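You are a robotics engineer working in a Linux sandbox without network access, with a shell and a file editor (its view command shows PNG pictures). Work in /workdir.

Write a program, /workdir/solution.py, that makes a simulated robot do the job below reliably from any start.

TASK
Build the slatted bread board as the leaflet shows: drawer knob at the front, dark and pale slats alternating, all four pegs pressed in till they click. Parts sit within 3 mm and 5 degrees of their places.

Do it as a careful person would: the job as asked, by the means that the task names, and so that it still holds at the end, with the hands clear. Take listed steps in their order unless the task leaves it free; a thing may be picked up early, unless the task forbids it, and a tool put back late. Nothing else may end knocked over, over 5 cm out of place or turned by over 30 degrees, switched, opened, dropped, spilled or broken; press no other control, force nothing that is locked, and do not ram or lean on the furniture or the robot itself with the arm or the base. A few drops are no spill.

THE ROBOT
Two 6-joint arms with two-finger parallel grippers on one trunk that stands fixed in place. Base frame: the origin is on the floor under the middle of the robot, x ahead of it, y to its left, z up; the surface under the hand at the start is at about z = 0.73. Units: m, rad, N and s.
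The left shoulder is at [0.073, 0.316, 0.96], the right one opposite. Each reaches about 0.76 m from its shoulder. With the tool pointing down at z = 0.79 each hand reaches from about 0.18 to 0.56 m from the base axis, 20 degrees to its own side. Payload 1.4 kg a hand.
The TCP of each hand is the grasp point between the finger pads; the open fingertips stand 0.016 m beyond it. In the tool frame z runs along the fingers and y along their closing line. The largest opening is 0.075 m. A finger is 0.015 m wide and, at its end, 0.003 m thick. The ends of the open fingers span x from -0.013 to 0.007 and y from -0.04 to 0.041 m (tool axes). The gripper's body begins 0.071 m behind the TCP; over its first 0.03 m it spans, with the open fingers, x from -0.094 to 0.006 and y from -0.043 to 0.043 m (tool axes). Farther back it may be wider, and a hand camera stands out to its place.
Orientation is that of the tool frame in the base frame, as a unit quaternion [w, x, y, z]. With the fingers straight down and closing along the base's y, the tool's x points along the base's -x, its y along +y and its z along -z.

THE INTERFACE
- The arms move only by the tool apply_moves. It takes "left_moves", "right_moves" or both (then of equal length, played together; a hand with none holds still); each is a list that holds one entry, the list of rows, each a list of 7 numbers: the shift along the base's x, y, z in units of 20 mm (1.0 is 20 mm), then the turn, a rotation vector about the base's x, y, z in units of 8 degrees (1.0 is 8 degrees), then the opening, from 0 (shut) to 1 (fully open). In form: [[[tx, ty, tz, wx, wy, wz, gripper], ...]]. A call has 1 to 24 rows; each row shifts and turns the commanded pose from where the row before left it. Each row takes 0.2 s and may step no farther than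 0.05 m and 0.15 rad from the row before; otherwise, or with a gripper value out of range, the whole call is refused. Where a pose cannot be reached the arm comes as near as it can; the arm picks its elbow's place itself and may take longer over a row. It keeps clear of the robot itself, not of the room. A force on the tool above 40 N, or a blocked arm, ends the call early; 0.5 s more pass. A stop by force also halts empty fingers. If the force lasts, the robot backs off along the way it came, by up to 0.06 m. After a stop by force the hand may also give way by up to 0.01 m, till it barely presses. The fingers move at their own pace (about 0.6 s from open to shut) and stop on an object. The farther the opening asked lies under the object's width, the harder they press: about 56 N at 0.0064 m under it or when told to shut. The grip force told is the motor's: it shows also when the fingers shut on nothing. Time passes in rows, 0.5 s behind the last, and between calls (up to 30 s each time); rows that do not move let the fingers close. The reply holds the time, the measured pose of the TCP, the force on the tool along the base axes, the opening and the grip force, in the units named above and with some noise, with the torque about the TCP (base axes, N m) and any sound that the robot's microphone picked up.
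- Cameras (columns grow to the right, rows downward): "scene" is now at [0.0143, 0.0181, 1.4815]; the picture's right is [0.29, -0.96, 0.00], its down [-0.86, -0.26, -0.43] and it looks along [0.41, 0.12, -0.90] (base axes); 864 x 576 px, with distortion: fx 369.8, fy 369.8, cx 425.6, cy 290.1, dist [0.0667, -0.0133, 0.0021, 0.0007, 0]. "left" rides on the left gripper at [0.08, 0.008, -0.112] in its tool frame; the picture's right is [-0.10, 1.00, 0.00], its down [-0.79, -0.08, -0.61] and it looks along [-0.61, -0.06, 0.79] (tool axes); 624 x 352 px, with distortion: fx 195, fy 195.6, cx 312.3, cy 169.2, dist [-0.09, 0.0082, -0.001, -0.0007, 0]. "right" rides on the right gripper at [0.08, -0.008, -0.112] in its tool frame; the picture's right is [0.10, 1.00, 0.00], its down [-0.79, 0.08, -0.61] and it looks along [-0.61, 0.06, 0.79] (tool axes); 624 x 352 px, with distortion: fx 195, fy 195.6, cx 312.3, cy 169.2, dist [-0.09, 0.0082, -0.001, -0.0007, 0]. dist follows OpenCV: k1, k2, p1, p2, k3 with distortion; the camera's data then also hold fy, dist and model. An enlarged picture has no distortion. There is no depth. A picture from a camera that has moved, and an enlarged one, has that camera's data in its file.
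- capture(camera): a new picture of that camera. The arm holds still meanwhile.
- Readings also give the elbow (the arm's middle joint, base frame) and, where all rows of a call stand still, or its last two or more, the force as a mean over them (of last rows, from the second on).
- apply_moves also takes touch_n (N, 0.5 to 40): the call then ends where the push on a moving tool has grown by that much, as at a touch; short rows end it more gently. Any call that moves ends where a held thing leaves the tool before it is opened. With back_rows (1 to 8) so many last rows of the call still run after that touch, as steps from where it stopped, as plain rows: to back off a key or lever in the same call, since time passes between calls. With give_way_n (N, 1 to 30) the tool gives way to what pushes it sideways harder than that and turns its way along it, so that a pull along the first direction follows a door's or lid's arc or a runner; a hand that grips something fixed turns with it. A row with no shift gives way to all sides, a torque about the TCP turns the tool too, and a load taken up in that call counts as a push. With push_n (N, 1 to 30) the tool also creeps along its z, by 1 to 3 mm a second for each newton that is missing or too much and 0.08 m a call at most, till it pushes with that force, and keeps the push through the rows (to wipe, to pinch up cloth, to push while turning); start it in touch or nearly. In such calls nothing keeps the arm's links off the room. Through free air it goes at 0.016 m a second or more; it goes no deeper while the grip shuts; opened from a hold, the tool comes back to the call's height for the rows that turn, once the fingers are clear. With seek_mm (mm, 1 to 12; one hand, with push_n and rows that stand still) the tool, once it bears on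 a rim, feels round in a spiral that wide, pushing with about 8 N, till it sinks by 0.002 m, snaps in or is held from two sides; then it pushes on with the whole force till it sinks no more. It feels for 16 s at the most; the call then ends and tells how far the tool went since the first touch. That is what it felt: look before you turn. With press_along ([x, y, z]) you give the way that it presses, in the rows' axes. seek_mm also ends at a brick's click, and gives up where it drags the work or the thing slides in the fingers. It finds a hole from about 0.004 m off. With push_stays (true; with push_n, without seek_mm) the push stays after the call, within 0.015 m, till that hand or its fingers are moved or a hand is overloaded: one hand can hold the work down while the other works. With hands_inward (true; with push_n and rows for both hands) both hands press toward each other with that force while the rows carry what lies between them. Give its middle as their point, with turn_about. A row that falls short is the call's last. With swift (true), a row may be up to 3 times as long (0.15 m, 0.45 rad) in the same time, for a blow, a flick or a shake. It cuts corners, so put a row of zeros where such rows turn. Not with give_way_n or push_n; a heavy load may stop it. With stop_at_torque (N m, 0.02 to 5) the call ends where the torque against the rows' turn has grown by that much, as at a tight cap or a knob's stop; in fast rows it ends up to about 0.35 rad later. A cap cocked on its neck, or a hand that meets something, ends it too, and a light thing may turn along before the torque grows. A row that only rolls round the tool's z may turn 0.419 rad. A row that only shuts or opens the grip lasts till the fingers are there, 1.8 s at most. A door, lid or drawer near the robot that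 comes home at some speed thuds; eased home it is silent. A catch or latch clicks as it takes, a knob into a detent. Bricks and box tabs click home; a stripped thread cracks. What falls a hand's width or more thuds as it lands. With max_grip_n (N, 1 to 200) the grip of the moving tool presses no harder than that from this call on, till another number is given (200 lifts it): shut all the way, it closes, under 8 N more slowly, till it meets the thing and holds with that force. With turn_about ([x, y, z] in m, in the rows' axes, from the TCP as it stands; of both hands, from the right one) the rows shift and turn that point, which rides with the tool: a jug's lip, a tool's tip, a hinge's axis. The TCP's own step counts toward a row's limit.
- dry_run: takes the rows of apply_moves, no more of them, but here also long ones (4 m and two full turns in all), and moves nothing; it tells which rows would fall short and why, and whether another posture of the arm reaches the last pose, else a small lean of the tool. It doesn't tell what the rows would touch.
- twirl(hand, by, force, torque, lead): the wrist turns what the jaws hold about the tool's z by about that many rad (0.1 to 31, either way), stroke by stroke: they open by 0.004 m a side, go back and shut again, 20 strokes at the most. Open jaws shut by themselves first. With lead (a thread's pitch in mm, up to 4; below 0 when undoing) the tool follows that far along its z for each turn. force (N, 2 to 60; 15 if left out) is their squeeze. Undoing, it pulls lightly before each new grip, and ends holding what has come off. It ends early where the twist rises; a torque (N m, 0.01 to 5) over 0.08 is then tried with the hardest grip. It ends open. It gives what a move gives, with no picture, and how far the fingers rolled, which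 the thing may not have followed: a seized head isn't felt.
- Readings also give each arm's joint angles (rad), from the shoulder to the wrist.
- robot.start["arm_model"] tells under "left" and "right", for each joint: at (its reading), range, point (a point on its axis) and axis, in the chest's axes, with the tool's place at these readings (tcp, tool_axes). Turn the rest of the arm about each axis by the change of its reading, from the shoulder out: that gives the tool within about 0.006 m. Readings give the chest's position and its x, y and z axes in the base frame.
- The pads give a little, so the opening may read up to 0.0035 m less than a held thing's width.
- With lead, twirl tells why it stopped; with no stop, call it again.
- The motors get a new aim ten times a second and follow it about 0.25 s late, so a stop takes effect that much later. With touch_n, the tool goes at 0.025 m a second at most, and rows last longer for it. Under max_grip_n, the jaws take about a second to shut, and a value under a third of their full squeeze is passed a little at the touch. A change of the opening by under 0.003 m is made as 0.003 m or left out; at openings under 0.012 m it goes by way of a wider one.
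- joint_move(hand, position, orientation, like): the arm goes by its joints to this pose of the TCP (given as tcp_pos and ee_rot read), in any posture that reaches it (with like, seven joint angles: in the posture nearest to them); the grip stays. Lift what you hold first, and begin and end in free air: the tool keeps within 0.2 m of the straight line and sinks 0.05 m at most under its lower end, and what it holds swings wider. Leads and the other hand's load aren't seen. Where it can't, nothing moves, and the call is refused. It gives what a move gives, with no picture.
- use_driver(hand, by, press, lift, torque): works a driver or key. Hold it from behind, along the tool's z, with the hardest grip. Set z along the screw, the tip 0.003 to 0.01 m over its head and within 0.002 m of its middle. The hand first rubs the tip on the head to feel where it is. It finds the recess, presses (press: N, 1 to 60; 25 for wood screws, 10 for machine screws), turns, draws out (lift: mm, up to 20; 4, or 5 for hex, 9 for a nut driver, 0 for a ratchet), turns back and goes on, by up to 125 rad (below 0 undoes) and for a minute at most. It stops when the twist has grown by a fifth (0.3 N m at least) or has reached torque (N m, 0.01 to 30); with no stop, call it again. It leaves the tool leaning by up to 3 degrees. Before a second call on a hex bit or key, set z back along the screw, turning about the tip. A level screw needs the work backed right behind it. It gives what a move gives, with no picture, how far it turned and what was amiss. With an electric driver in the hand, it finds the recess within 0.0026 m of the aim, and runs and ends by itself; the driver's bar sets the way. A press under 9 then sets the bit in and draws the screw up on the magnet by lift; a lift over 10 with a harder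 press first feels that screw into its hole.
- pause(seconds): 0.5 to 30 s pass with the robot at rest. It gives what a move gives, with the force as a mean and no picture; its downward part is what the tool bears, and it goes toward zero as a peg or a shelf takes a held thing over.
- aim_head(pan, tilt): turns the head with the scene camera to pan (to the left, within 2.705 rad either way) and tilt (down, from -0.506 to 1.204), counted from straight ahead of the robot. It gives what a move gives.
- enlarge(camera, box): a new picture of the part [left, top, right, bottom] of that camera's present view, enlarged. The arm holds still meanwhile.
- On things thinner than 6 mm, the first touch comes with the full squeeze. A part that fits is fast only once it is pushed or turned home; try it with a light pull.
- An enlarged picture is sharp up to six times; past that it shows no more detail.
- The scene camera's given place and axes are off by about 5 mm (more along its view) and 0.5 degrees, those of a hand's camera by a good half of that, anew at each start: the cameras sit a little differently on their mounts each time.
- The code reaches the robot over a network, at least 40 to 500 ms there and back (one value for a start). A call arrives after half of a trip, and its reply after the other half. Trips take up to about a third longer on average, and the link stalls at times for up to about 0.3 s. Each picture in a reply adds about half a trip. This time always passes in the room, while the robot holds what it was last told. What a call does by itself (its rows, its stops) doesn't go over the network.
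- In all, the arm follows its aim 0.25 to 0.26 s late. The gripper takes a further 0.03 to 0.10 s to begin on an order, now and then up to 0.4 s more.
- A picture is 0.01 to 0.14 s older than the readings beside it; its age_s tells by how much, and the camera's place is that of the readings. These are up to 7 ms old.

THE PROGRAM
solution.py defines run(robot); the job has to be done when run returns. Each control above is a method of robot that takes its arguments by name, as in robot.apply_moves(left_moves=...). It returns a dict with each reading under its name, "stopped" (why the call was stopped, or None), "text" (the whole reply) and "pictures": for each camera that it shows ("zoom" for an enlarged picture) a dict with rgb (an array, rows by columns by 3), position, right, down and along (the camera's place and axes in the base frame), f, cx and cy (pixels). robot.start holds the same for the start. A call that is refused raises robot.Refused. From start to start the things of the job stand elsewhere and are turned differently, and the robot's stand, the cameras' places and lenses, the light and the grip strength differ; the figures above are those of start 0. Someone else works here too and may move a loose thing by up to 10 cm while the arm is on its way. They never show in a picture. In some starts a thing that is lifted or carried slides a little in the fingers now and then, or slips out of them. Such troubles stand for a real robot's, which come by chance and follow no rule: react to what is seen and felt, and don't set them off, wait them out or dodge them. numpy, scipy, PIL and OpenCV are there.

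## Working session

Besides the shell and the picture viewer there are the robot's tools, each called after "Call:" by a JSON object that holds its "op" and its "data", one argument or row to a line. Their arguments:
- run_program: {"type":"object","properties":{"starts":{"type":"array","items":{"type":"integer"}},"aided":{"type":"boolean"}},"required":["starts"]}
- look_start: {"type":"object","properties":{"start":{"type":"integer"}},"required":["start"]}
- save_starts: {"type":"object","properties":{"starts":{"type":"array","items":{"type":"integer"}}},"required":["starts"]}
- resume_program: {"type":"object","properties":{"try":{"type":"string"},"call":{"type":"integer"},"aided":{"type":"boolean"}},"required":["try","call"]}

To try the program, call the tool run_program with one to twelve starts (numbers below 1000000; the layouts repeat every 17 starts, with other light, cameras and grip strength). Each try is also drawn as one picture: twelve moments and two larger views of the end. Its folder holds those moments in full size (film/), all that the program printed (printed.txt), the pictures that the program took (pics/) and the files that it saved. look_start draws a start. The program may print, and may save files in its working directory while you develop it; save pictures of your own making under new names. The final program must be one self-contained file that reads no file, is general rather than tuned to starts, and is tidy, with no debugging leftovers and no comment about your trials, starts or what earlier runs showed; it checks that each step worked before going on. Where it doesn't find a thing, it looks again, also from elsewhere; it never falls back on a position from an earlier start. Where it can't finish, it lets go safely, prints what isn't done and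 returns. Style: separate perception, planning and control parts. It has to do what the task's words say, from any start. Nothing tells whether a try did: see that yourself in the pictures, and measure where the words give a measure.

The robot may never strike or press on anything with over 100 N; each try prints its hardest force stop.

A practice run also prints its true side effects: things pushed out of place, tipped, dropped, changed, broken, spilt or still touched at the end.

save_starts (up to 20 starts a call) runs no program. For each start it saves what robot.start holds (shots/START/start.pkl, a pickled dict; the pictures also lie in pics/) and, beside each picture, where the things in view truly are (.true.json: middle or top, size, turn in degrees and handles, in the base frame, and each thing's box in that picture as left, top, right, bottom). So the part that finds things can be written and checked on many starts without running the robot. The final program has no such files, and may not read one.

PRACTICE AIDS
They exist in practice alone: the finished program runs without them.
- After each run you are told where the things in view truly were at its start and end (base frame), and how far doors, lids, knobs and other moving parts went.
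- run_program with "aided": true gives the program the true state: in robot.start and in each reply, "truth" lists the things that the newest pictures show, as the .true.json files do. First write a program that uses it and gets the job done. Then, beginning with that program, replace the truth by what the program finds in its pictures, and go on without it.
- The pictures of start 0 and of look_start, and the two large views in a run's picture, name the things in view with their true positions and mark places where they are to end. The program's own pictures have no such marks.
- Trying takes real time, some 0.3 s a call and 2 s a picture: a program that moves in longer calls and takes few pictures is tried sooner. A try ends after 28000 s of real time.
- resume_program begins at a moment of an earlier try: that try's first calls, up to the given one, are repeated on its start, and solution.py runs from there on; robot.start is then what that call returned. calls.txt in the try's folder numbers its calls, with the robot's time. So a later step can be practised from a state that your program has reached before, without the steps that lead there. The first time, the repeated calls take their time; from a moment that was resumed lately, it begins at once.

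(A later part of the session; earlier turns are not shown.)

```bash
cd /workdir && cat src/70_job.py src/50_control.py
```

```text
# ---------------------------------------------------------------------------
# The job
# ---------------------------------------------------------------------------

# seats: the poses, in the base's frame, in which a part may be left at this place
Place = namedtuple("Place", "name kind seats")


def place(name, kind, xyz, yaws):
    return Place(name, kind, np.array([flat_pose(*np.array(xyz) * MM, yaw * DEG) for yaw in yaws]))


SIDES = (("right", 1), ("left", -1))
STEPS = [
    [place(side + " rail", "rail", (s * RAIL_X, 0, BASE_TOP), [90 + 90 * s]) for side, s in SIDES],
    [place("back rail", "back", (0, BACK_Y, BASE_TOP), (90, -90))],
    [place("drawer", "drawer", (0, 0.6, BASE_TOP), [0])],
    [place("dark slat %d" % (k + 4), "dark", (0, k * NOTCH_PITCH, SLAT_Z), (90, -90)) for k in (3, 1, -1, -3)],
    [place("pale slat %d" % (k + 4), "pale", (0, k * NOTCH_PITCH, SLAT_Z), (90, -90)) for k in (2, 0, -2)],
    [place(side + " keeper", "keeper", (s * RAIL_X, 0, RAIL_TOP), (0, 180)) for side, s in SIDES],
    [place("%s %s peg" % (end, side), "peg", (s * RAIL_X, e * HOLE_Y, PEG_SET), range(0, 360, 10))
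     for end, e in (("back", 1), ("front", -1)) for side, s in SIDES],
]
# Parts that nothing locates, and between which bounds their ends may be seen, in mm along the base's x and y.
# Rails confine the drawer on three sides, and the pegs draw a keeper into its place.
SLIDING = {"drawer": ((-3.5, -2.9), (3.5, 2.8)), "keeper": ((-5.5, -5.5), (5.5, 5.5))}
HEAD_AIMS = ((0.15, 1.1), (0.0, 1.0), (0.35, 1.0), (0.15, 1.2))
PATIENCE, MOST_SETBACKS = 7, 40


def note(*words):
    pass


class Job:
    def __init__(self, robot):
        self.robot = robot
        self.hands = [Hand(robot, side) for side in ("left", "right")]
        self.table = Table()
        self.eyes = Eyes(robot, self.hands, self.table)
        self.planner = Planner(self.hands, self.table)
        self.skills = Skills(self.hands, self.table, self.eyes, self.planner)
        self.head_aims, self.trouble, self.tows = itertools.cycle(HEAD_AIMS), None, 0
        self.done, self.checked, self.clicked, self.sought = {}, set(), set(), set()

    def open_places(self, step):
        return [spot for spot in step if spot.name not in self.done]

    # -- keeping track --------------------------------------------------------

    def take_stock(self):
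        """Clears the hands away and brings the model of the table up to date."""
        for hand in self.hands:
            self.skills.withdraw(hand)
        if self.table.base is None:
            self.eyes.aim_head(*next(self.head_aims))
            if not self.eyes.first_survey():
                raise Setback("the mats or the base weren't found")
        else:
            if not self.eyes.view_table(whole=True):
                raise Setback("the board wasn't found")
            self.check_parts()
            self.eyes.survey()
            for spot in next(filter(None, map(self.open_places, STEPS)), ()):
                self.recognise(spot)
            for part in self.table.of_kind(*GRIPS):
                part.trusted = part.kind in SLIDING or not self.table.is_astray(part)
        self.table.bound()

    def inspect(self):
        for hand in self.hands:
            self.skills.park(hand)
        self.skills.attempt = None
        if not (self.eyes.view_table(whole=False) and self.check_parts()):
            raise Setback("a part isn't in its place")

    def check_parts(self):
        """Measures the parts that are new or could have moved; those out of place count as loose again."""
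        all_well = True
        for spot in itertools.chain(*STEPS):
            part = self.done.get(spot.name)
            if part is None or (spot.name in self.checked and part.kind not in ("peg", *SLIDING)):
                continue
            if self.is_seated(part, spot):
                self.checked.add(spot.name)
                continue
            all_well = False
            del self.done[spot.name]
            self.checked.discard(spot.name)
            self.clicked.discard(spot.name)
            part.ride_on(None)
        return all_well

    def is_seated(self, part, spot):
        known = spot.name in self.checked
        if part.kind == "peg":
            share = self.eyes.find_depth(part, self.eyes.tiles)
            return share > (0.25 if known else 0.45) and part.local[2, 3] < (RAIL_TOP - 4) * MM
        before, unmoved = part.local, self.eyes.support_for(part)
        share = self.eyes.stray_of(part)
        if share < 0.5 or (known and unmoved > share - 0.1):
            part.local = before
            return known and unmoved > 0.3
        seat, miss = self.nearest_seat(part, spot)
        if part.kind in SLIDING:
            low, high = np.array(SLIDING[part.kind]) * MM
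            return ((miss[:, :2] > low) & (miss[:, :2] < high)).all()
        seen, part.local = part.local, seat.copy()
        if np.abs(miss).max() < 2.5 * MM or self.eyes.support_for(part) > share - 0.1:
            return True
        part.local = seen
        return False

    def nearest_seat(self, part, spot):
        """The seat that a part is nearest to, and how far its ends are off along the base's axes."""
        base = self.table.base.T
        return min(((seat, miss_of(part, base @ seat) @ base[:3, :3]) for seat in spot.seats),
                   key=lambda pair: np.abs(pair[1]).max())

    def recognise(self, spot):
        """A part that was lost on its way may have come to sit in its place."""
        table = self.table
        if spot.kind == "peg" and len(table.of_kind("peg")) < KIT["peg"]:
            peg = Body("peg", spot.seats[0], table.base)
            table.bodies.append(peg)
            if self.eyes.find_depth(peg, self.eyes.tiles) < 0.55:
                table.bodies.remove(peg)
            elif peg.local[2, 3] < (RAIL_TOP - 4) * MM:
                self.done[spot.name] = peg
            else:
                peg.ride_on(None)
        for part in table.loose(spot.kind) if spot.kind != "peg" else ():
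            if np.abs(self.nearest_seat(part, spot)[1]).max() < 1.8 * MM:
                part.ride_on(table.base)
                self.done[spot.name] = part

    # -- building ---------------------------------------------------------------

    def parts_for(self, spots):
        """The loose parts to choose from; one that lies on the board has to be cleared first."""
        table, kind = self.table, spots[0].kind
        if not table.loose(kind) or (len(table.of_kind(kind)) < KIT[kind] and kind not in self.sought):
            self.sought.add(kind)
            self.skills.search(kind)
        parts = sorted(table.loose(kind), key=lambda b: b.centre[0])
        if not parts:
            raise Setback("no %s was found" % kind)
        astray = list(filter(table.is_astray, parts))
        there = (table.base.T @ spots[0].seats[0])[:3, 3]
        return [min(astray, key=lambda b: np.linalg.norm(b.centre - there))] if astray else parts

    def fill(self, spots):
        """Takes a part to one of these places, or to where it can be taken better."""
        table, planner, skills = self.table, self.planner, self.skills
        parts = self.parts_for(spots)
        if spots[0].kind in SLIDING and self.slide_home(parts[0], spots[0]):
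            return
        options = [(planner.move_for(parts, table.base.T @ s.seats), s) for s in spots]
        options = [option for option in options if option[0]]
        if not options:
            raise Setback("no way was found to fit the " + spots[0].name)
        move, spot = max(options, key=lambda option: option[0].cost)
        hand, part = move.hand, move.part
        note("MOVE", spot.name, hand.side, move.cost, move.roll, move.rest is not None, "w", move.width / MM, "p", angle_between(-move.grasp[:3, 2], UP) / DEG)
        skills.take(move)
        goals = table.base.T @ spot.seats if move.rest is None else move.rest[None]
        k = planner.goal_for(hand, goals)
        if k is None:
            skills.put_down(hand, planner.rest_for(hand))
        elif move.rest is not None:
            skills.put_down(hand, move.rest)
        else:
            skills.put_in(hand, spot.seats[k])
            self.done[spot.name] = part

    def slide_home(self, part, spot):
        """Slides a part that lies flat close by its place; tells if it is such a one."""
        goal = self.table.base.T @ self.nearest_seat(part, spot)[0]
        near = (np.abs(offset(goal, part.T)) < spread((20, 40, 2), (1.5, 1.5, 12))).all()
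        move = near and self.planner.direct(part, goal[None])
        if move:
            note("SLIDE", spot.name, offset(goal, part.T) / spread(1, 1))
            self.skills.slide(move, part, goal, 1.2 * MM)
            part.ride_on(self.table.base)
            self.done[spot.name] = part
        return bool(move)

    def draw_board_near(self):
        """Slides the board toward the robot, by a rail, till both arms can work on all of it."""
        table, base = self.table, self.table.base
        mats = table.of_kind("mat")
        front = min(mat.corners[:, 0].min() for mat in mats)
        heading = np.mean([yaw_of(mat.T) for mat in mats])
        middle = np.mean([mat.T[:2, 3] for mat in mats], 0)
        x = max(0.39, front + 0.085)
        goal = flat_pose(x, middle[1] + (x - middle[0]) * np.tan(heading), TABLE_Z, heading - np.pi / 2)
        way = offset(base.T, goal)
        if abs(way[1]) < 15 * MM * (1 + self.tows) and abs(way[5]) < 7 * DEG * (1 + self.tows):
            return
        moves = (self.planner.direct(rail, (goal @ rail.local)[None], TOWING_GRASPS)
                 for rail in table.of_kind("rail"))
        move = min(filter(None, moves), key=lambda m: m.cost, default=None)
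        if move:
            note("DRAG", move.hand.side, move.cost, way / spread(1, 1))
            self.checked.clear()
            self.tows += 1
            self.skills.slide(move, base, goal, 9 * MM)
            self.inspect()

    def build(self):
        for number, step in enumerate(STEPS):
            if all(spot.name in self.checked for spot in step):
                continue
            if number == 1 and self.open_places(step):
                self.draw_board_near()
            for _ in range(3 * len(step)):
                spots = self.open_places(step)
                if spots:
                    self.fill(spots if number == 0 else spots[:1])
            if self.open_places(step):
                raise Setback("a part couldn't be brought to its place")
            self.inspect()
        for spot in STEPS[-1]:
            if spot.name not in self.clicked and self.skills.press(self.done[spot.name]):
                self.clicked.add(spot.name)
        self.inspect()
        if len(self.clicked) < len(STEPS[-1]):
            raise Setback("a peg didn't click")

    def work(self):
        """Builds on till the board is done, or setbacks come with no progress between them."""
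        best, in_a_row = 0, 0
        for _ in range(MOST_SETBACKS):
            try:
                self.take_stock()
                self.build()
                return True
            except (Setback, self.robot.Refused) as setback:
                note("SETBACK", setback)
                self.trouble = setback
            if self.skills.attempt:
                hand, T = self.skills.attempt
                hand.mishaps.append(T)
                self.skills.attempt = None
            progress = len(self.done) + len(self.checked) + len(self.clicked)
            best, in_a_row = max(best, progress), 1 if progress > best else in_a_row + 1
            if in_a_row == PATIENCE:
                break
        return False

    def give_up(self):
        for hand in self.hands:
            for step in (self.skills.withdraw, self.skills.release, self.skills.withdraw):
                try:
                    step(hand)
                except (Setback, self.robot.Refused):
                    continue
        left = [spot.name for spot in itertools.chain(*STEPS) if spot.name not in self.checked]
        left += ["pressing the " + spot.name for spot in STEPS[-1] if spot.name not in self.clicked]
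        print("Stopped, because %s. Not done: %s." % (self.trouble, ", ".join(left) or "the last check"))


def run(robot):
    job = Job(robot)
    if job.work():
        print("The bread board is built, and all four pegs have clicked.")
    else:
        job.give_up()
# ---------------------------------------------------------------------------
# Control: one hand
# ---------------------------------------------------------------------------

FULL_OPENING = 75 * MM
ROW_SHIFT, ROW_TURN, ROWS_PER_CALL = 20 * MM, 8 * DEG, 24
FAST, GENTLE = 40 * MM, 8 * MM
SHORTFALL = re.compile(r"row (?P<row>\d+): .*?short by (?P<shift>[\d.]+) m and (?P<turn>[\d.]+) rad")


def between(A, B, t):
    return pose(A[:3, 3] + t * (B[:3, 3] - A[:3, 3]), A @ turn(*t * rotvec(inverse(A) @ B)))


def paced(poses, step, ease=True):
    """Poses for successive rows along a path; eased, it starts and ends at half speed."""
    ways = [offset(A, B) for A, B in zip(poses, poses[1:])]
    angle = min(step / 0.08, 0.125)
    lengths = [max(np.linalg.norm(w[:3]) / step, np.linalg.norm(w[3:]) / angle, 1e-6) for w in ways]
    marks = np.r_[0, np.cumsum(lengths)]
    speeds = np.ones(int(np.ceil(marks[-1])))
    if ease and marks[-1] > 0.5:
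        speeds = np.r_[0.5, speeds[1:], 0.5]
    places = np.interp(np.cumsum(speeds) / speeds.sum() * marks[-1], marks, np.arange(len(marks)))
    starts = np.minimum(places.astype(int), len(ways) - 1)
    return [between(poses[k], poses[k + 1], p - k) for k, p in zip(starts, places)]


class Hand:
    """Moves one arm to true poses, and knows where its fingers, camera and load are."""

    def __init__(self, robot, side):
        self.robot, self.side, start = robot, side, robot.start
        model = start["arm_model"][side]
        chest = pose(start["chest position"], np.array(start["chest axes"]).T)
        self.model = Calibration(Kinematics(model, chest))
        self.reading = self.command = chest @ pose(model["tcp"], np.array(model["tool_axes"]).T)
        self.lens = start["pictures"][side]
        self.mount = inverse(self.reading) @ camera_pose(self.lens)
        self.seen_at = self.reading
        self.frame = Frame(self.reading)
        self.camera = Frame(self.mount, self.frame)
        self.fingers = {s: Body("robot", np.eye(4), self.frame, FINGERS[s], False) for s in FINGERS}
        self.bodies = [Body("robot", np.eye(4), self.frame, PALM, False), *self.fingers.values()]
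        self.opening, self.load, self.parked, self.calibrated = FULL_OPENING, None, False, False
        self.load_width, self.shortfall, self.mishaps = 0.0, 0.0, []
        self.take_in(start)

    def take_in(self, reply):
        self.reply = reply
        self.reading = pose(reply[self.side + "_tcp_pos"], from_quaternion(reply[self.side + "_ee_rot"]))
        self.width, self.elbow = reply[self.side + "_width"], reply[self.side + "_elbow"]
        self.upthrust = reply[self.side + "_wrist_force"][2]
        self.frame.local = self.model.true(self.reading)
        for side, finger in self.fingers.items():
            finger.local = pose((0, side * self.width / 2, 0))

    def arm(self):
        """What else of the arm may hide things from the scene camera, roughly."""
        elbow = carry(inverse(self.frame.T), self.elbow) / MM
        shape = Shape().hull(CAMERA_ARM.corners / MM, "robot")
        shape.rod((-44, 0, -240), elbow, 45, "robot", outline=False)
        return Body("robot", np.eye(4), self.frame, shape, False)

    def in_steps(self, targets):
        """Commands for successive rows that lead through some targets, none too long for a row or a joint."""
        steps = []
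        for A, B in zip([self.command] + targets, targets):
            shift, twist = np.linalg.norm(offset(A, B).reshape(2, 3), axis=1)
            bend = np.ptp(self.model.kinematics.joints(np.array([A, B]))[:, 2])
            count = int(max(shift / 0.049, twist / 0.148, bend / 0.2)) + 1
            steps += [between(A, B, (k + 1) / count) for k in range(count)]
        return steps

    def row(self, A, B):
        shift, twist = B[:3, 3] - A[:3, 3], rotvec(B @ inverse(A))
        return np.r_[shift / ROW_SHIFT, twist / ROW_TURN, self.opening / FULL_OPENING].round(5).tolist()

    def play(self, poses, **options):
        """Rows through true poses; gives why they were stopped, or None. It goes on after a near miss."""
        steps = self.in_steps([self.model.reading(T) for T in poses])
        self.parked = False
        while steps:
            batch, steps = steps[:ROWS_PER_CALL], steps[ROWS_PER_CALL:]
            rows = [self.row(A, B) for A, B in zip([self.command] + batch, batch)]
            self.take_in(self.robot.apply_moves(**{self.side + "_moves": [rows]}, **options))
            stopped, fell_short = self.reply["stopped"], "out of reach" in self.reply["text"]
            self.command = self.reading if stopped or fell_short or "push_n" in options else batch[-1]
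            self.mind_load()
            if stopped:
                return stopped
            if fell_short:
                miss = SHORTFALL.search(self.reply["text"])
                if not miss or float(miss["shift"]) > 15 * MM or float(miss["turn"]) > 6 * DEG:
                    return "a pose was out of reach"
                steps = self.in_steps(batch[int(miss["row"]):] + steps)
        return None

    def heard_click(self):
        return any(sound in str(self.reply.get("heard")) for sound in ("click", "snap"))

    def mind_load(self):
        part = self.load
        if part and (self.width < self.load_width - 4 * MM or "left the tool" in (self.reply["stopped"] or "")):
            part.ride_on(None)
            self.load = None
            raise Setback("the %s slipped out of the fingers" % part.kind)

    def trace(self, poses, step=GENTLE):
        """Goes through poses that may bring it into light touch with the work."""
        path = [self.aim] + list(poses)
        stopped = self.play([T for leg in zip(path, path[1:]) for T in paced(leg, step, ease=False)])
        if stopped:
            raise Setback(stopped)

    @property
    def aim(self):
        return self.model.true(self.command)

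    def follow(self, legs, step=FAST):
        """Goes along paths in free air, and takes up half of what the arm then falls short by."""
        legs = [[self.aim] + legs[0][1:]] + legs[1:]
        stopped = self.play([T for leg in legs for T in paced(leg, step)])
        if stopped:
            raise Setback(stopped)
        self.shortfall, twist = np.linalg.norm(offset(self.command, self.reading).reshape(2, 3), axis=1)
        share = 1 / max(2, self.shortfall / (6 * MM), twist / (3 * DEG))
        self.command = between(self.command, self.reading, share)

    def go(self, T, step=FAST):
        self.follow([[self.aim, T]], step)

    def settle(self, T, points, tolerance, tries=4):
        """Goes to a pose till the given points of the tool are within tolerance of their places."""
        for _ in range(tries):
            miss = carry(self.frame.T, points) - carry(T, points)
            if np.linalg.norm(miss * (1, 1, 0.4), axis=1).max() < tolerance:
                break
            self.go(T, GENTLE)
            if self.shortfall > 8 * MM:
                raise Setback("something holds the %s hand back" % self.side)

    def relax(self):
        """Stops pulling or pushing on whatever holds the hand back."""
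        self.play(paced([self.aim, self.model.true(self.reading)], GENTLE, ease=False))

    def set_opening(self, opening):
        self.opening = opening
        return self.play([self.aim])

    def picture(self, box):
        """An enlarged picture from the hand's camera, once it is at rest; the hand's pose is taken from it."""
        for _ in range(4):
            picture = self.robot.enlarge(camera=self.side, box=list(box))["pictures"]["zoom"]
            before, self.reading = self.reading, camera_pose(picture) @ inverse(self.mount)
            shift, twist = np.linalg.norm(offset(before, self.reading).reshape(2, 3), axis=1)
            if shift < 2.3 * MM and twist < 0.4 * DEG:
                break
        self.model.drift(self.seen_at, self.reading)
        self.seen_at = self.reading
        self.frame.local = self.model.true(self.reading)
        return View(picture, self.camera)
```

```bash
cd /workdir && awk '$1>=555 && $1<=665' runs/018_start152/notes.txt | cut -c1-220 | head -150
```

```text
556 918 held 0.76 [37] [ 0.6 -0.1 -0.3  0.   0.2 -0.1]
558 924 held 0.78 [40] [ 0.1 -0.1  0.1 -0.   0.  -0. ]
561 929 MOVE front right peg right 4.25 0 False w 16.00 p 50.00
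564 939 seen peg 1.00 1.00 [ 0.6  0.  -1.3  0.   0.2 -0. ]
566 942 seen peg 0.95 0.95 [ 0.1  0.  -0.3  0.   0.1 -0. ]
568 945 shut 14.60 [ 0.3 -0.4 -1.1 -0.1 -0.  -0. ]
570 947 held 0.96 [24] [ 1.8  0.  -0.2  0.  -0.1 -0. ]
573 954 seen base 0.78 0.79 [ 0.7  0.6 -0.  -0.   0.   0.2]
574 954 second [   0.7 1173. ] [ 0.6 -0.5  0.7]
574 954 seen keeper 0.95 0.95 [-1.5 -0.5 -0.  -0.  -0.  -0.5]
574 954 held 0.92 [24  0] [ 0.1 -0.   1.5  0.1  0.2 -0. ]
577 958 second [   0.7 1169. ] [ 0.6 -0.5  0.6]
577 958 seen keeper 0.90 0.90 [-0.3  0.  -0.   0.  -0.   0.1]
577 958 held 0.85 [53  0] [0.  0.1 0.2 0.  0.5 0. ]
578 961 aimed [-0.1 -0.2 -0.3]
579 965 felt [-0.4  1.8 20.7]
580 965 gate 23.20 [ 1.5  2.2 18.6]
584 968 second [   0.8 1348. ] [ 0.5 -0.6  0.8]
584 968 seen keeper 0.91 0.91 [-1.7  1.9  0.   0.  -0.  -0.7]
584 968 refit [ 0.9 38. ] [ 1.8 -0.9  0. ]
584 968 peck [0.3 0. ] hole [-8.8  0.8] gap [-0.   0.8] play [0. 0.]
588 973 second [   0.8 1407. ] [ 0.5 -0.6  0.9]
588 973 seen keeper 0.93 0.92 [ 2.7  1.4  0.   0.  -0.   2. ]
588 973 refit [ 0.9 51. ] [ 0.8 -1.2  0.1]
588 973 peck [0.3 0. ] hole [-1.8  0.8] gap [-0.1  0.9] play [ 0.5 -0. ]
592 979 dip [ 88.  -97.3  49.4] 0.00 [-1.4 -0.6  2.4]
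593 980 dip [ 86.5 -96.   49.2] 2.06 [-2.  -1.2  3.6]
597 982 second [   0.8 1419. ] [ 0.5 -0.4  1. ]
597 982 seen keeper 0.49 0.49 [-0.6  2.7  0.   0.  -0.   0.3]
597 982 refit [ 0.8 46. ] [ 0.9 -2.  -0.2]
597 982 peck [0.3 0. ] hole [-1.4  1.5] gap [0.  0.3] play [ 0.4 -0.2]
602 987 second [   0.8 1423. ] [ 0.4 -0.2  1.2]
602 987 seen keeper 0.58 0.58 [-0.7  2.7  0.  -0.  -0.   0.1]
602 987 refit [ 0.6 50. ] [ 1.3 -2.3 -0.3]
602 987 peck [0.3 0. ] hole [-1.1  1.9] gap [-0.1  1.6] play [ 0.5 -0.2]
606 994 dip [ 88.6 -95.2  50. ] 0.00 [-2.1 -0.7  0.5]
607 995 dip [ 87.4 -94.9  49.2] 1.38 [-3.3 -1.5  3.3]
608 996 dip [ 84.3 -92.2  48.9] 3.29 [-2.4 -1.1  5. ]
612 998 second [   0.8 1426. ] [ 0.5 -0.2  0.7]
612 998 seen keeper 0.92 0.92 [-0.7  2.2  0.  -0.   0.   0.9]
612 998 refit [ 0.5 47. ] [2.2 0.6 0.5]
612 998 peck [1.7 0. ] hole [-0.2  4.1] gap [-2.2  0. ] play [ 0.3 -0.4]
617 1004 second [   0.8 1426. ] [ 0.5 -0.2  0.7]
617 1004 seen keeper 0.96 0.96 [ 2.3 -2.  -0.   0.  -0.   1.5]
620 1009 seen base 0.71 0.71 [ 0.4  0.2 -0.  -0.   0.   0.1]
621 1009 second [   0.8 1511. ] [ 1.  -0.4  0.9]
621 1009 seen keeper 0.40 0.40 [-2.7  1.3  0.  -0.  -0.  -0.6]
621 1009 held 0.61 [23 18] [-0.7 -0.1 -0.9 -0.1  3.4 -0. ]
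621 1009 slid? 0.73 [23 14] [-0.6  0.1 -1.1 -1.   6.9 -0.5]
625 1014 second [   0.8 1505. ] [ 0.8 -0.3  1.1]
625 1014 seen keeper 0.46 0.44 [-0.5 -0.6  0.  -0.   0.  -0.9]
625 1014 held 0.78 [59 26] [-1.6  0.   0.3  0.2  1.7  0.1]
628 1019 aimed [-2.1  0.9 -1.3]
629 1023 felt [ 0.2  0.1 21.4]
630 1023 gate 23.50 [ 0.6  1.  22.5]
632 1023 second [   0.8 1450. ] [ 0.9 -0.2  1. ]
632 1023 seen keeper 0.80 0.80 [-0.8  0.6  0.   0.   0.   0.1]
632 1023 refit [ 0.8 46. ] [ 2.2 -0.2  0.1]
632 1023 peck [0.3 0. ] hole [0.8 3.2] gap [-1.3  0.1] play [0. 0.]
637 1029 second [   0.8 1431. ] [ 1.  -0.2  0.6]
637 1029 seen keeper 0.69 0.69 [-1.4 -0.2  0.   0.   0.  -0.3]
637 1029 refit [ 0.9 42. ] [1.2 1.  0.2]
637 1029 peck [0.3 0. ] hole [0.2 3.9] gap [-2.2 -1.3] play [-0.2 -0.5]
641 1035 dip [ 83.9 -92.1  51.6] 0.00 [-3.2 -0.1  1.6]
642 1036 dip [ 83.6 -92.2  50.2] 0.80 [-3.6  0.2  1.7]
643 1038 dip [ 82.9 -91.1  48.3] 1.05 [-4.3 -0.4  4.6]
644 1039 dip [ 81.8 -90.2  48.4] 3.41 [-1.9  1.2  1.7]
648 1041 second [   0.8 1443. ] [ 0.9 -0.2  0.7]
648 1041 seen keeper 0.38 0.37 [-1.   1.   0.  -0.   0.  -0.3]
648 1041 seen keeper 0.37 0.34 [-1.   1.1  0.  -0.   0.  -0.3]
648 1041 SETBACK the keeper isn't where it was
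652 1052 look? 0.55 405 [ 0.7  2.9 -2.8  0.  -0.6  0.7]
652 1052 look? 0.56 405 [ 0.9  3.4 -2.7  0.1 -0.7  0.8]
652 1052 look? 0.55 405 [ 0.9  3.4 -2.7  0.1 -0.8  0.9]
652 1052 held 0.11 [27] [ 0.2 -0.  -0.  -0.   0.  -0. ]
652 1052 slid? 0.19 [27] [ 0.8 -0.  -5.  -0.   0.3  0.6]
653 1054 SETBACK something holds the right hand back
657 1060 look? 0.53 634 [ 0.7  1.2  2.4 -0.3  1.3  0. ]
657 1060 look? 0.54 633 [ 0.5  0.8  3.1 -0.4  1.8  0.1]
657 1060 look? 0.54 633 [ 0.5  0.8  3.3 -0.4  1.8  0.1]
657 1060 held 0.18 [28] [-0.3 -0.  -0.   0.   0.  -0. ]
657 1060 slid? 0.22 [23] [-0.8  0.  -4.2  0.   0.2 -1.1]
658 1062 SETBACK something holds the right hand back
662 1067 look? 0.53 432 [-1.1  1.5 -0.2  0.9  0.   0.1]
662 1067 look? 0.54 430 [-1.3  1.8 -0.2  1.   0.1  0.1]
662 1067 look? 0.54 429 [-1.3  1.9 -0.3  1.   0.1  0.1]
662 1067 held 0.14 [28] [-0.2 -0.  -0.1  0.   0.  -0. ]
662 1067 slid? 0.21 [24] [-0.5 -0.1 -5.9 -0.  -1.3  0.3]
```

```bash
cd /workdir/dev && cat ../src/00_head.py | sed -n 1,106p; cat resume.py replay.py tail.py; cat ../build.sh
```

```text
"""Builds the slatted bread board with two arms.

Perception fits edge models of the kit to enlarged pictures, planning picks
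reachable and collision-free grasps, control moves the soft arms in closed
loop, and the job at the end ties them together step by step.
"""
import itertools
import re
from collections import namedtuple

import cv2
import numpy as np
from scipy.ndimage import gaussian_filter1d
from scipy.spatial import ConvexHull

MM = 1e-3
DEG = np.pi / 180
TABLE_Z = 0.73
UP = np.array([0.0, 0.0, 1.0])


class Setback(Exception):
    """A step didn't go as planned."""


# ---------------------------------------------------------------------------
# Geometry
# ---------------------------------------------------------------------------

def rotation(vector):
    return cv2.Rodrigues(np.array(vector, float))[0]


def rotvec(R):
    return cv2.Rodrigues(np.ascontiguousarray(R[:3, :3]))[0].ravel()


def unit(v):
    v = np.asarray(v, float)
    return v / np.maximum(np.linalg.norm(v, axis=-1, keepdims=True), 1e-12)


def pose(position=(0, 0, 0), R=None):
    T = np.eye(4)
    T[:3, 3] = position
    if R is not None:
        T[:3, :3] = R[:3, :3]
    return T


def flat_pose(x, y, z, yaw=0.0):
    return pose((x, y, z), rotation((0, 0, yaw)))


def turn(x=0.0, y=0.0, z=0.0):
    return pose(R=rotation((x, y, z)))


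def inverse(T):
    return pose(-T[:3, :3].T @ T[:3, 3], T[:3, :3].T)


def carry(T, points):
    return np.asarray(points, float) @ T[:3, :3].T + T[:3, 3]


def nudge(six):
    return pose(six[:3], rotation(six[3:]))


def offset(A, B):
    """Shift and turn that lead from pose A to pose B, in A's axes."""
    D = inverse(A) @ B
    return np.r_[D[:3, 3], rotvec(D)]


def shifted(T, shift):
    return pose(shift) @ T


def yaw_of(T):
    return np.arctan2(T[1, 0] - T[0, 1], T[0, 0] + T[1, 1])


def angle_between(a, b):
    return np.arccos(np.clip(unit(a) @ unit(b), -1, 1))


def aligning(a, b):
    """The smallest rotation that takes direction a to direction b."""
    axis = np.cross(a, b)
    if np.linalg.norm(axis) < 1e-9:
        axis = np.cross(a, (0.6, 0.8, 0.1))
    return rotation(unit(axis) * angle_between(a, b))


def from_quaternion(q):
    w, v = q[0], np.array(q[1:], float)
    return rotation(unit(v) * 2 * np.arctan2(np.linalg.norm(v), w))


def spread(shift, angle):
    """Standard deviations of a pose: mm and degrees, one or three of each."""
    return np.r_[np.broadcast_to(shift, 3) * MM, np.broadcast_to(angle, 3) * DEG]




class _U(pickle.Unpickler):
    def find_class(s, m, n):
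        return globals()[n] if m == "lib" else super().find_class(m, n)


def run(robot):
    d = _U(open("/workdir/tmp/state.pkl", "rb")).load()
    rec = Recorder(robot); rec.start = d["start"]; t0 = time.time()
    job = Job(rec)
    job.table.__dict__.update(d["table"].__dict__)
    job.hands[:] = d["hands"]
    for h in job.hands:
        h.robot, h.reply = rec, d["replies"][h.side]
    for v in d["tiles"] + [v for a in d["args"] if isinstance(a, list) for v in a if isinstance(v, View)]:
        v.image = cv2.GaussianBlur(v.rgb.astype(np.float32), (0, 0), 0.7)
    job.eyes.tiles, job.eyes.scene, job.eyes.lens = d["tiles"], d["scene"], d["lens"]
    job.eyes.board_seen = job.table.base.T
    job.done, job.checked = d["done"], d["checked"]
    try:
        EXP(job, d)
    except Exception:
        note(traceback.format_exc()); print(traceback.format_exc()[-300:])
    finally:
        pickle.dump((d["start"], _LOG), open("log.pkl", "wb"))
        print("real %.0f" % (time.time() - t0))


def true_peg(job, near):
    ts = [t for t in _LOG[-1][2].get("truth", []) if t["name"] == "locking peg"]
    t = min(ts, key=lambda t: np.linalg.norm(np.array(t["centre"]) - near), default=None)
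    return "none" if t is None else "%s t%d" % ((np.array(t["centre"]) * 1e3).round(), t["tilt"])
# Replays a logged run through the present code (as long as the calls agree in kind).
from lib import *
import copy
class Stop(BaseException): pass
def _nocopy(self,memo): return self
Shape.__deepcopy__=_nocopy
class Replay:
    Refused=KeyError
    def __init__(s,run,upto,at):
        s.start,s.L=pickle.load(open(f'/workdir/runs/{run}/log.pkl','rb')); s.k=0; s.upto=upto; s.at=at; s.shots={}
    def __getattr__(s,name):
        if name.startswith('__'): raise AttributeError(name)
        def call(**kw):
            if s.k in s.at and s.job.last:
                h,v=s.job.last
                s.shots[s.k]=copy.deepcopy((v,s.job.table,h.bodies,h.frame,h.load))
            if s.k>=min(s.upto,len(s.L)): raise Stop()
            n,_,r=s.L[s.k]; s.k+=1
            if n!=name: print('diverged at',s.k,n,name); raise Stop()
            return r
        return call
def replay(run,at,hook=None):
    r=Replay(run,max(at),at); job=Job(r); r.job=job; job.last=None
    for h in job.hands:
        def wrap(h=h,f=h.picture):
            def g(*a,**k):
                v=f(*a,**k); job.last=(h,v); return v
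            return g
        h.picture=wrap()
    if hook: hook(job)
    try: job.work()
    except (Stop,Setback): pass
    return r.shots


# ======================= development only =======================
import pickle, resource, time, traceback
np.set_printoptions(precision=1, suppress=True, linewidth=200)
LIMIT = 5400; _T0 = time.time(); _LOG = []; _STREAM = open("log.stream", "wb"); _NOTES = open("notes.txt", "w"); _CLOCK = [0.0]


def note(*words):
    text = " ".join("%.2f" % w if isinstance(w, float) else str(np.array(w).ravel()) if isinstance(w, (np.ndarray, list, tuple)) else str(w) for w in words)
    _NOTES.write("%d %.0f %s\n" % (len(_LOG), _CLOCK[0], text)); _NOTES.flush()


class Recorder:
    def __init__(self, robot):
        self.robot, self.start, self.Refused = robot, robot.start, robot.Refused

    def __getattr__(self, name):
        def call(**kw):
            if time.time() - _T0 > LIMIT: raise RuntimeError('dev time limit')
            reply = getattr(self.robot, name)(**kw)
            _LOG.append(0); pickle.dump((name, kw, reply), _STREAM); _STREAM.flush(); _CLOCK[0] = reply.get("time_s", _CLOCK[0])
            if reply.get("stopped"): note("STOP", reply["stopped"][:90])
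            if reply.get("heard"): note("SOUND", reply["heard"])
            if "out of reach" in reply["text"]: note("REACH")
            return reply
        return call


def run(robot):
    pickle.dump(robot.start, _STREAM); rec = Recorder(robot); t0 = time.time(); job = None
    try:
        job = Job(rec)
        DEV(job)
    except Exception:
        note(traceback.format_exc()); print(traceback.format_exc()[-200:])
    finally:
        print("done", len(job.done), "clicked", len(job.clicked), "real %.0f" % (time.time() - t0), "MB", resource.getrusage(resource.RUSAGE_SELF).ru_maxrss // 1024)


def DEV(job):
    if not job.work(): job.give_up()

PATIENCE = 4
#!/bin/bash
# usage: build.sh [dev [extra.py]]
cd /workdir
if [ "$1" = dev ]; then cat src/*.py dev/tail.py $2 > solution.py
else cat src/*.py | python3 dev/strip.py > solution.py; fi
python3 -c "compile(open('/workdir/solution.py').read(),'s','exec')"
```

```bash
cd /workdir && cat src/55_eyes.py
```

```text
# ---------------------------------------------------------------------------
# Perception: taking pictures and keeping the table's model in step with them
# ---------------------------------------------------------------------------

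WIDE_VIEW, TIP_VIEW = (60, 0, 564, 283), (222, 100, 402, 201)
FINE = (3 * MM, 1.9 * MM)
CLEARLY = 0.82  # share of a body's edges
PADS = pose((0, 0, 10 * MM))
SLID = spread((1, 0.6, 6), (2, 6, 3))


class Eyes:
    def __init__(self, robot, hands, table):
        self.robot, self.hands, self.table = robot, hands, table
        self.scene, self.lens, self.board_seen = None, None, None
        self.tiles, self.doubted = [], []

    def aim_head(self, pan, tilt):
        self.robot.aim_head(pan=pan, tilt=tilt)
        self.lens = self.robot.capture(camera="scene")["pictures"]["scene"]
        self.scene = Frame(camera_pose(self.lens))

    def scene_view(self, low, high):
        """An enlarged picture of a part of the table."""
        corners = [(x, y, z) for x, y in itertools.product(*zip(low, high)) for z in (TABLE_Z, 0.79)]
        uv = View(self.lens, self.scene).project(np.array(corners))[0]
        size = np.array(self.lens["rgb"].shape[1::-1])
        box = np.r_[np.maximum(uv.min(0) - 4, 0), np.minimum(uv.max(0) + 4, size)]
        picture = self.robot.enlarge(camera="scene", box=box.tolist())["pictures"]["zoom"]
        return View(picture, self.scene)

    def scene_tiles(self):
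        low, high = self.table.area
        ys = np.linspace(low[1], high[1], 5)
        return [self.scene_view((low[0], a), (high[0], b)) for a, b in zip(ys, ys[1:])]

    def first_survey(self):
        """Finds the mats, the base between them and the parts, and trues up the scene camera on them."""
        table = self.table
        table.bodies.clear()
        finder = Finder(PlanView([self.scene_view(*table.area)], *table.area), table.bodies)
        if len(finder.find("mat", 2, 0.3)) < 2:
            return False
        table.bound()
        self.tiles = self.scene_tiles()
        finder.plan = PlanView(self.tiles, *table.area)
        if not finder.find("base", 1, 0.45):
            return False
        base, = table.of_kind("base")
        if np.prod([mat.centre[1] - base.centre[1] for mat in table.of_kind("mat")]) > 0:
            return False
        table.base = base
        self.adjust(5 * MM, *FINE)
        finder.plan = PlanView(self.tiles, *table.area)
        finder.find_kit()
        self.adjust(*FINE)
        self.board_seen = base.T
        table.add_racks()
        finder.racks = table.racks
        for body in filter(finder.unsound, table.of_kind(*RACKED)):
            table.bodies.remove(body)
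            finder.find_near(body)
        return True

    def adjust(self, *reaches):
        free = {b: leeway(b, 4, 1.5) for b in self.table.bodies}
        Fit(self.tiles, self.table.bodies, {self.scene: spread(5, 0.5), **free}).refine(*reaches)

    def survey(self):
        """Looks anew for loose things that don't show clearly in their places, or that the
        hands keep missing, and for all that is lost."""
        table, shares = self.table, {}
        finder = Finder(PlanView(self.tiles, *table.area), table.bodies, table.racks)
        before = list(table.bodies)  # dev
        for body in table.loose("holder", *GRIPS):
            fit = Fit(self.tiles, table.bodies, {body: leeway(body, 2, 1)}, [body])
            share, count = fit.refine(4 * MM, *FINE).support()
            if body.misses and finder.replace(body, max(share + 0.08, CLEARLY)):
                continue
            if (share < 0.62 and count > 3) or body.misses > 1 or finder.unsound(body):
                note("gone", body.kind, fit.support(), body.misses, body.centre / MM)
                fit.undo()
                if body.kind != "holder":
                    table.bodies.remove(body)
                    shares[body] = share
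        finder.decoys = [body for body in shares if body.misses > 1]
        table.lost += [body for body in shares if body not in finder.decoys]
        for kind in dict.fromkeys(body.kind for body in table.lost):
            finder.find(kind, finder.lacks(kind), CLEARLY)
        for body in table.lost:
            if finder.lacks(body.kind) and not finder.find_near(body, 0.7):
                if shares.get(body, 0) > 0.5 and not body.misses:
                    finder.restore(body)
        finder.find_kit()
        for kind in filter(finder.lacks, BARS):
            finder.find_by_outline(kind)
        for body, share in shares.items():
            if share > 0.4 and body.misses < 4 and finder.lacks(body.kind):
                finder.restore(body)
        table.lost = [body for body in table.lost if finder.lacks(body.kind) and body not in table.bodies]
        for b in table.bodies:  # dev
            if b not in before:  # dev
                note("found", b.kind, b.centre / MM, yaw_of(b.T) / DEG, b.T[2, :3] / DEG)

    def search(self, hand):
        """Looks for the missing parts in a picture from a hand's camera."""
        table, view, known = self.table, self.look(hand), list(self.table.bodies)
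        Finder(PlanView([view], *table.area), table.bodies, table.racks).find_kit()
        table.bodies[:] = [body for body in table.bodies if body in known or view.shows(body.probes).all()]

    def view_table(self, whole):
        """New pictures of the board, or of all the table."""
        corners = self.table.base.corners[:, :2]
        self.tiles = (self.scene_tiles() if whole else
                      [self.scene_view(corners.min(0) - 0.03, corners.max(0) + 0.02)])
        return self.follow_board(whole)

    def stray_of(self, part):
        """How far a part of the board is seen to lie from where it is thought to."""
        fit = Fit(self.tiles, self.table.bodies, {part: leeway(part, 3, 1)}, [part])
        share = fit.search(9 * MM, 600).refine(4 * MM, *FINE).support()[0]
        note("check", part.kind, share, fit.strayed()[[0, 1, 5]] / spread(1, 1)[[0, 1, 5]])
        return share

    def support_for(self, part):
        """How well the pictures bear out that a part of the board lies just where it is thought to."""
        fit = Fit(self.tiles, self.table.bodies, {part: leeway(part, 0.3, 0.1)}, [part])
        share = fit.refine(*FINE).support()[0]
        fit.undo()
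        return share

    def follow_board(self, widely):
        """Finds the base with what is built on it: as last seen, or outward from where it is thought to be."""
        base, board, bodies = self.table.base, self.table.board(), self.table.bodies
        unsettled = "keeper" if any(b.kind == "dark" for b in board) else "drawer"
        loose = [b for b in board if b.kind == unsettled]
        firm = [b for b in board if b not in loose]
        was = base.T
        base.put(self.board_seen)
        best = unmoved = self.try_board(loose)
        trials = [t for t in itertools.product(range(-6, 7), range(-6, 7), range(-6, 7, 3))
                  if np.linalg.norm(t) <= (6 if widely else 1)]
        for x, y, swing in sorted(trials, key=np.linalg.norm):
            base.put(was @ flat_pose(20 * MM * x, 20 * MM * y, 0, 4 * DEG * swing))
            Fit(self.tiles, bodies, {base: leeway(base, 7, 4)}, firm).search(22 * MM, 1500).refine(5 * MM)
            Fit(self.tiles, bodies, {base: leeway(base, 3, 1)}, firm).search(8 * MM, 600)
            best = max(best, self.try_board(loose), key=lambda pair: pair[0])
            if best[0] > 0.62:
                break
        base.put(was if best[0] <= 0.45 else unmoved[1] if unmoved[0] > best[0] - 0.05 else best[1])
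        note("board", best[0], offset(was, base.T) / spread(1, 1), offset(self.board_seen, base.T)[[0, 1, 5]] / spread(1, 1)[[0, 1, 5]])
        self.board_seen = base.T
        return best[0] > 0.45

    def try_board(self, loose):
        """How well the pictures bear out the board about where it is put, and where just it is then."""
        base, bodies = self.table.base, self.table.bodies
        searches = [Fit(self.tiles, bodies, {b: leeway(b, 2, 0.6)}, [b]).search(8 * MM, 400) for b in loose]
        free = {b: leeway(b, 1.5, 0.5) for b in [base] + loose}
        fit = Fit(self.tiles, bodies, free, self.table.board())
        share, found = fit.refine(*FINE).support()[0], base.T
        for each in [fit] + searches:
            each.undo()
        note("try", share)
        return share, found

    def fit(self, hand, view, free, measured=None):
        return Fit([view], self.table.bodies + hand.bodies, free, measured)

    def look(self, hand, box=WIDE_VIEW, without=(), bent=False):
        """Takes a picture and finds the hand's place from what it shows.

        An arm that bears on something is bent: the picture then tells nothing about its joints.
        """
        view = hand.picture(box)
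        anchors = [b for b in self.table.bodies if b.trusted and b is not hand.load
                   and b not in without and view.shows(b.probes).any()]
        doubt = 1.3 * hand.model.doubt(hand.reading) + (spread(2, 0.8) if bent else spread(0.6, 0.1))
        trials = []
        for widening in (1, 2.5, 6):
            wider = np.minimum(widening * doubt, np.maximum(2.5 * doubt, spread(8, 2)))
            reach = np.clip(5 * wider[:3].max(), 8 * MM, 40 * MM)
            fit = self.fit(hand, view, {hand.frame: wider}, anchors)
            share, count = fit.search(reach, 1200 if reach < 20 * MM else 3000).refine(
                *[8 * MM] * int(reach > 20 * MM), 4 * MM, *FINE).support()
            merit = share * (count > 15) - 0.1 * (widening > 1 and hand.calibrated)
            trials.append((merit, wider, hand.frame.local))
            if merit <= 0.55:  # dev
                note("look?", share, count, fit.strayed() / spread(1, 1))
            fit.undo()
            if count <= 15 and hand.calibrated and widening == 1:
                return view
            if merit > 0.55:
                break
        merit, doubt, found = max(trials, key=lambda trial: trial[0])
        if merit < 0.45:
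            if box is not WIDE_VIEW:
                return view
            hand.model.loosen(4)
            raise Setback("the %s camera doesn't show what it should" % hand.side)
        hand.frame.local = found
        roots = dict.fromkeys(b.chain()[-1] for b in anchors)
        free = {b: leeway(b, 1.5 if b is self.table.base else 1, 0.3) for b in roots}
        fit = self.fit(hand, view, {hand.frame: doubt, **free}, anchors).refine(*FINE)
        seen = hand.frame.T
        fit.undo()
        if not bent:
            hand.model.update(hand.reading, seen, fit.covariance[:6, :6])
        hand.frame.local = seen if bent else hand.model.true(hand.reading)
        return view

    def close_box(self, hand, points):
        """The part of a hand camera's picture that holds some points."""
        uv = View(hand.lens, hand.camera).project(points)[0]
        middle, size = (uv.min(0) + uv.max(0)) / 2, np.array(hand.lens["rgb"].shape[1::-1])
        half = np.clip((np.ptp(uv, axis=0) / size).max() + 0.1, 0.4, 0.8) * size / 2
        middle = np.clip(middle, half, size - half)
        return np.r_[middle - half, middle + half].tolist()

    def find_fingers(self, hand):
        """Measures where the hand's camera sits against the open fingertips."""
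        view, seen = hand.picture(TIP_VIEW), hand.camera.T
        tips = Frame(hand.frame.T)
        fingers = [Body("finger", f.local, tips, f.shape) for f in hand.fingers.values()]
        fit = Fit([view], self.table.bodies + fingers, {tips: spread(3, 0.02)}, fingers)
        if fit.search(9 * MM, 800).refine(3 * MM, 1.5 * MM, 0.8 * MM).support()[0] < 0.6:
            return False
        hand.camera.local = inverse(tips.T) @ seen
        return True

    def find_part(self, hand, view, part, doubt, others=()):
        """Fits a part, with what rides on it, to a hand's picture; tells if that bears it out."""
        fit = Fit([view, *others], self.table.bodies + hand.bodies, {part: doubt},
                  [b for b in self.table.bodies if b is part or (b.trusted and part in b.chain())])
        reach = np.clip(3 * doubt[:3].max() + 0.2 * doubt[3:].max(), 6 * MM, 25 * MM)
        quality, nearby = fit.refine(4 * MM, *FINE).quality(part), part.local
        fit.undo()
        farther = fit.search(reach, 800).refine(4 * MM, *FINE).quality(part)
        if farther > quality + 0.05:
            quality = farther
        else:
            part.local = nearby
        note("seen", part.kind, quality, farther, fit.strayed() / spread(1, 1))
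        if quality < 0.38:
            fit.undo()
        return quality >= 0.38

    def mind_neighbours(self, hand, view):
        """Makes sure that the loose things near a hand are where they are thought to be."""
        for body in self.table.loose(*GRIPS):
            distance = np.linalg.norm((body.probes - hand.frame.T[:3, 3])[:, :2], axis=1).min()
            if distance < 0.16 and body not in self.doubted and view.shows(body.probes).any():
                fit = self.fit(hand, view, {body: leeway(body, 1.5, 0.7)}, [body])
                share, count = fit.refine(4 * MM, *FINE).support()
                fit.undo()
                if share < 0.3 and count >= 12:
                    self.doubted.append(body)
                    raise Setback("a %s has been moved" % body.kind)

    def second_view(self, hand):
        """The board and a hand's load from the scene camera, trued up on the board as it is known."""
        board = self.table.board()
        points = np.vstack([self.table.base.corners, hand.load.corners + (0.03, 0, 0)])[:, :2]
        view = self.scene_view(points.min(0) - 0.01, points.max(0) + 0.01)
        view.frame = Frame(self.scene.T)
        fit = Fit([view], self.table.bodies + hand.bodies + [hand.arm()],
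                  {view.frame: spread(2, 0.02)}, [body for body in board if body.trusted])
        share = fit.search(7 * MM, 400).refine(*FINE).support()[0]
        note("second", fit.support(), fit.strayed()[:3] / MM)
        return [view] if share > 0.45 else []

    def refit(self, hand, views, part):
        """Measures a part of the board in pictures where a hand and its arm may hide some of it."""
        fit = Fit(views, self.table.bodies + hand.bodies + [hand.arm()], {part: leeway(part, 1.5, 0.5)}, [part])
        share = fit.search(6 * MM, 400).refine(4 * MM, *FINE).support()[0]
        note("refit", fit.support(), fit.strayed()[[0, 1, 5]] / spread(1, 1)[[0, 1, 5]])
        if share < 0.5:
            fit.undo()

    def find_load(self, hand, views, doubt):
        """Measures how a part lies in the hand; doubt is along it, across it and upward.

        If the pictures bear that out poorly, the part may have slid down or swung between
        the pads. Tells whether they leave it believable that the part is where it is put.
        """
        part, closing = hand.load, hand.frame.T[:3, 1]
        along = unit(np.cross(closing, UP))
        hold = Frame(PADS, hand.frame)
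        hold.put(pose(hold.T[:3, 3], np.c_[along, closing, np.cross(along, closing)]))
        part.ride_on(hold)
        before = hold.local
        bodies = self.table.bodies + hand.bodies + [hand.arm()]
        fit = Fit(views, bodies, {hold: doubt}, [part])
        reach = max(2.5 * doubt[:3].max() + 0.2 * doubt[4], 5 * MM)
        share, count = fit.search(reach, 1200).refine(4 * MM, *FINE).support()
        best = hold.local if share > 0.3 else before
        note("held", share, [len(e.uv) for e in fit.edges], offset(before, hold.local) / spread(1, 1))
        if share < 0.7:
            hold.local = before @ pose(UP * -5 * MM)
            fit = Fit(views, bodies, {hold: SLID}, [part]).search(25 * MM, 3000)
            if_slid = fit.refine(8 * MM, 4 * MM, *FINE).support()[0]
            note("slid?", if_slid, [len(e.uv) for e in fit.edges], offset(before, hold.local) / spread(1, 1))
            if if_slid > max(share + 0.15, share + 16 / max(count, 1), 0.55):
                best, share = hold.local, if_slid
        hold.local = best
        part.ride_on(hand.frame)
        return share > 0.25 or count < 40

    def find_depth(self, peg, views, others=()):
        """Finds how deep a peg stands in its hole; gives the share of its edges that is borne out."""
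        def trial(z, lean):
            peg.local[2, 3] = z
            fit = Fit(views, self.table.bodies + list(others),
                      {peg: spread((0.7, 0.7, 1.2), (lean, lean, 0.01))}, [peg])
            if lean > 1:
                fit.search(5 * MM, 300)
            share, count = fit.refine(*FINE).support()
            found = peg.local[2, 3]
            fit.undo()
            return share * count / (count + 3) - 0.15 * (lean > 1), found

        trials = [trial(peg.local[2, 3], 2.5)]
        trials += [trial(z * MM, 0.01) for z in range(PEG_Z, RAIL_TOP + 6, 3)]
        share, peg.local[2, 3] = max(trials)
        note("depth", share, peg.local[:3, 3] / MM)
        return share
```

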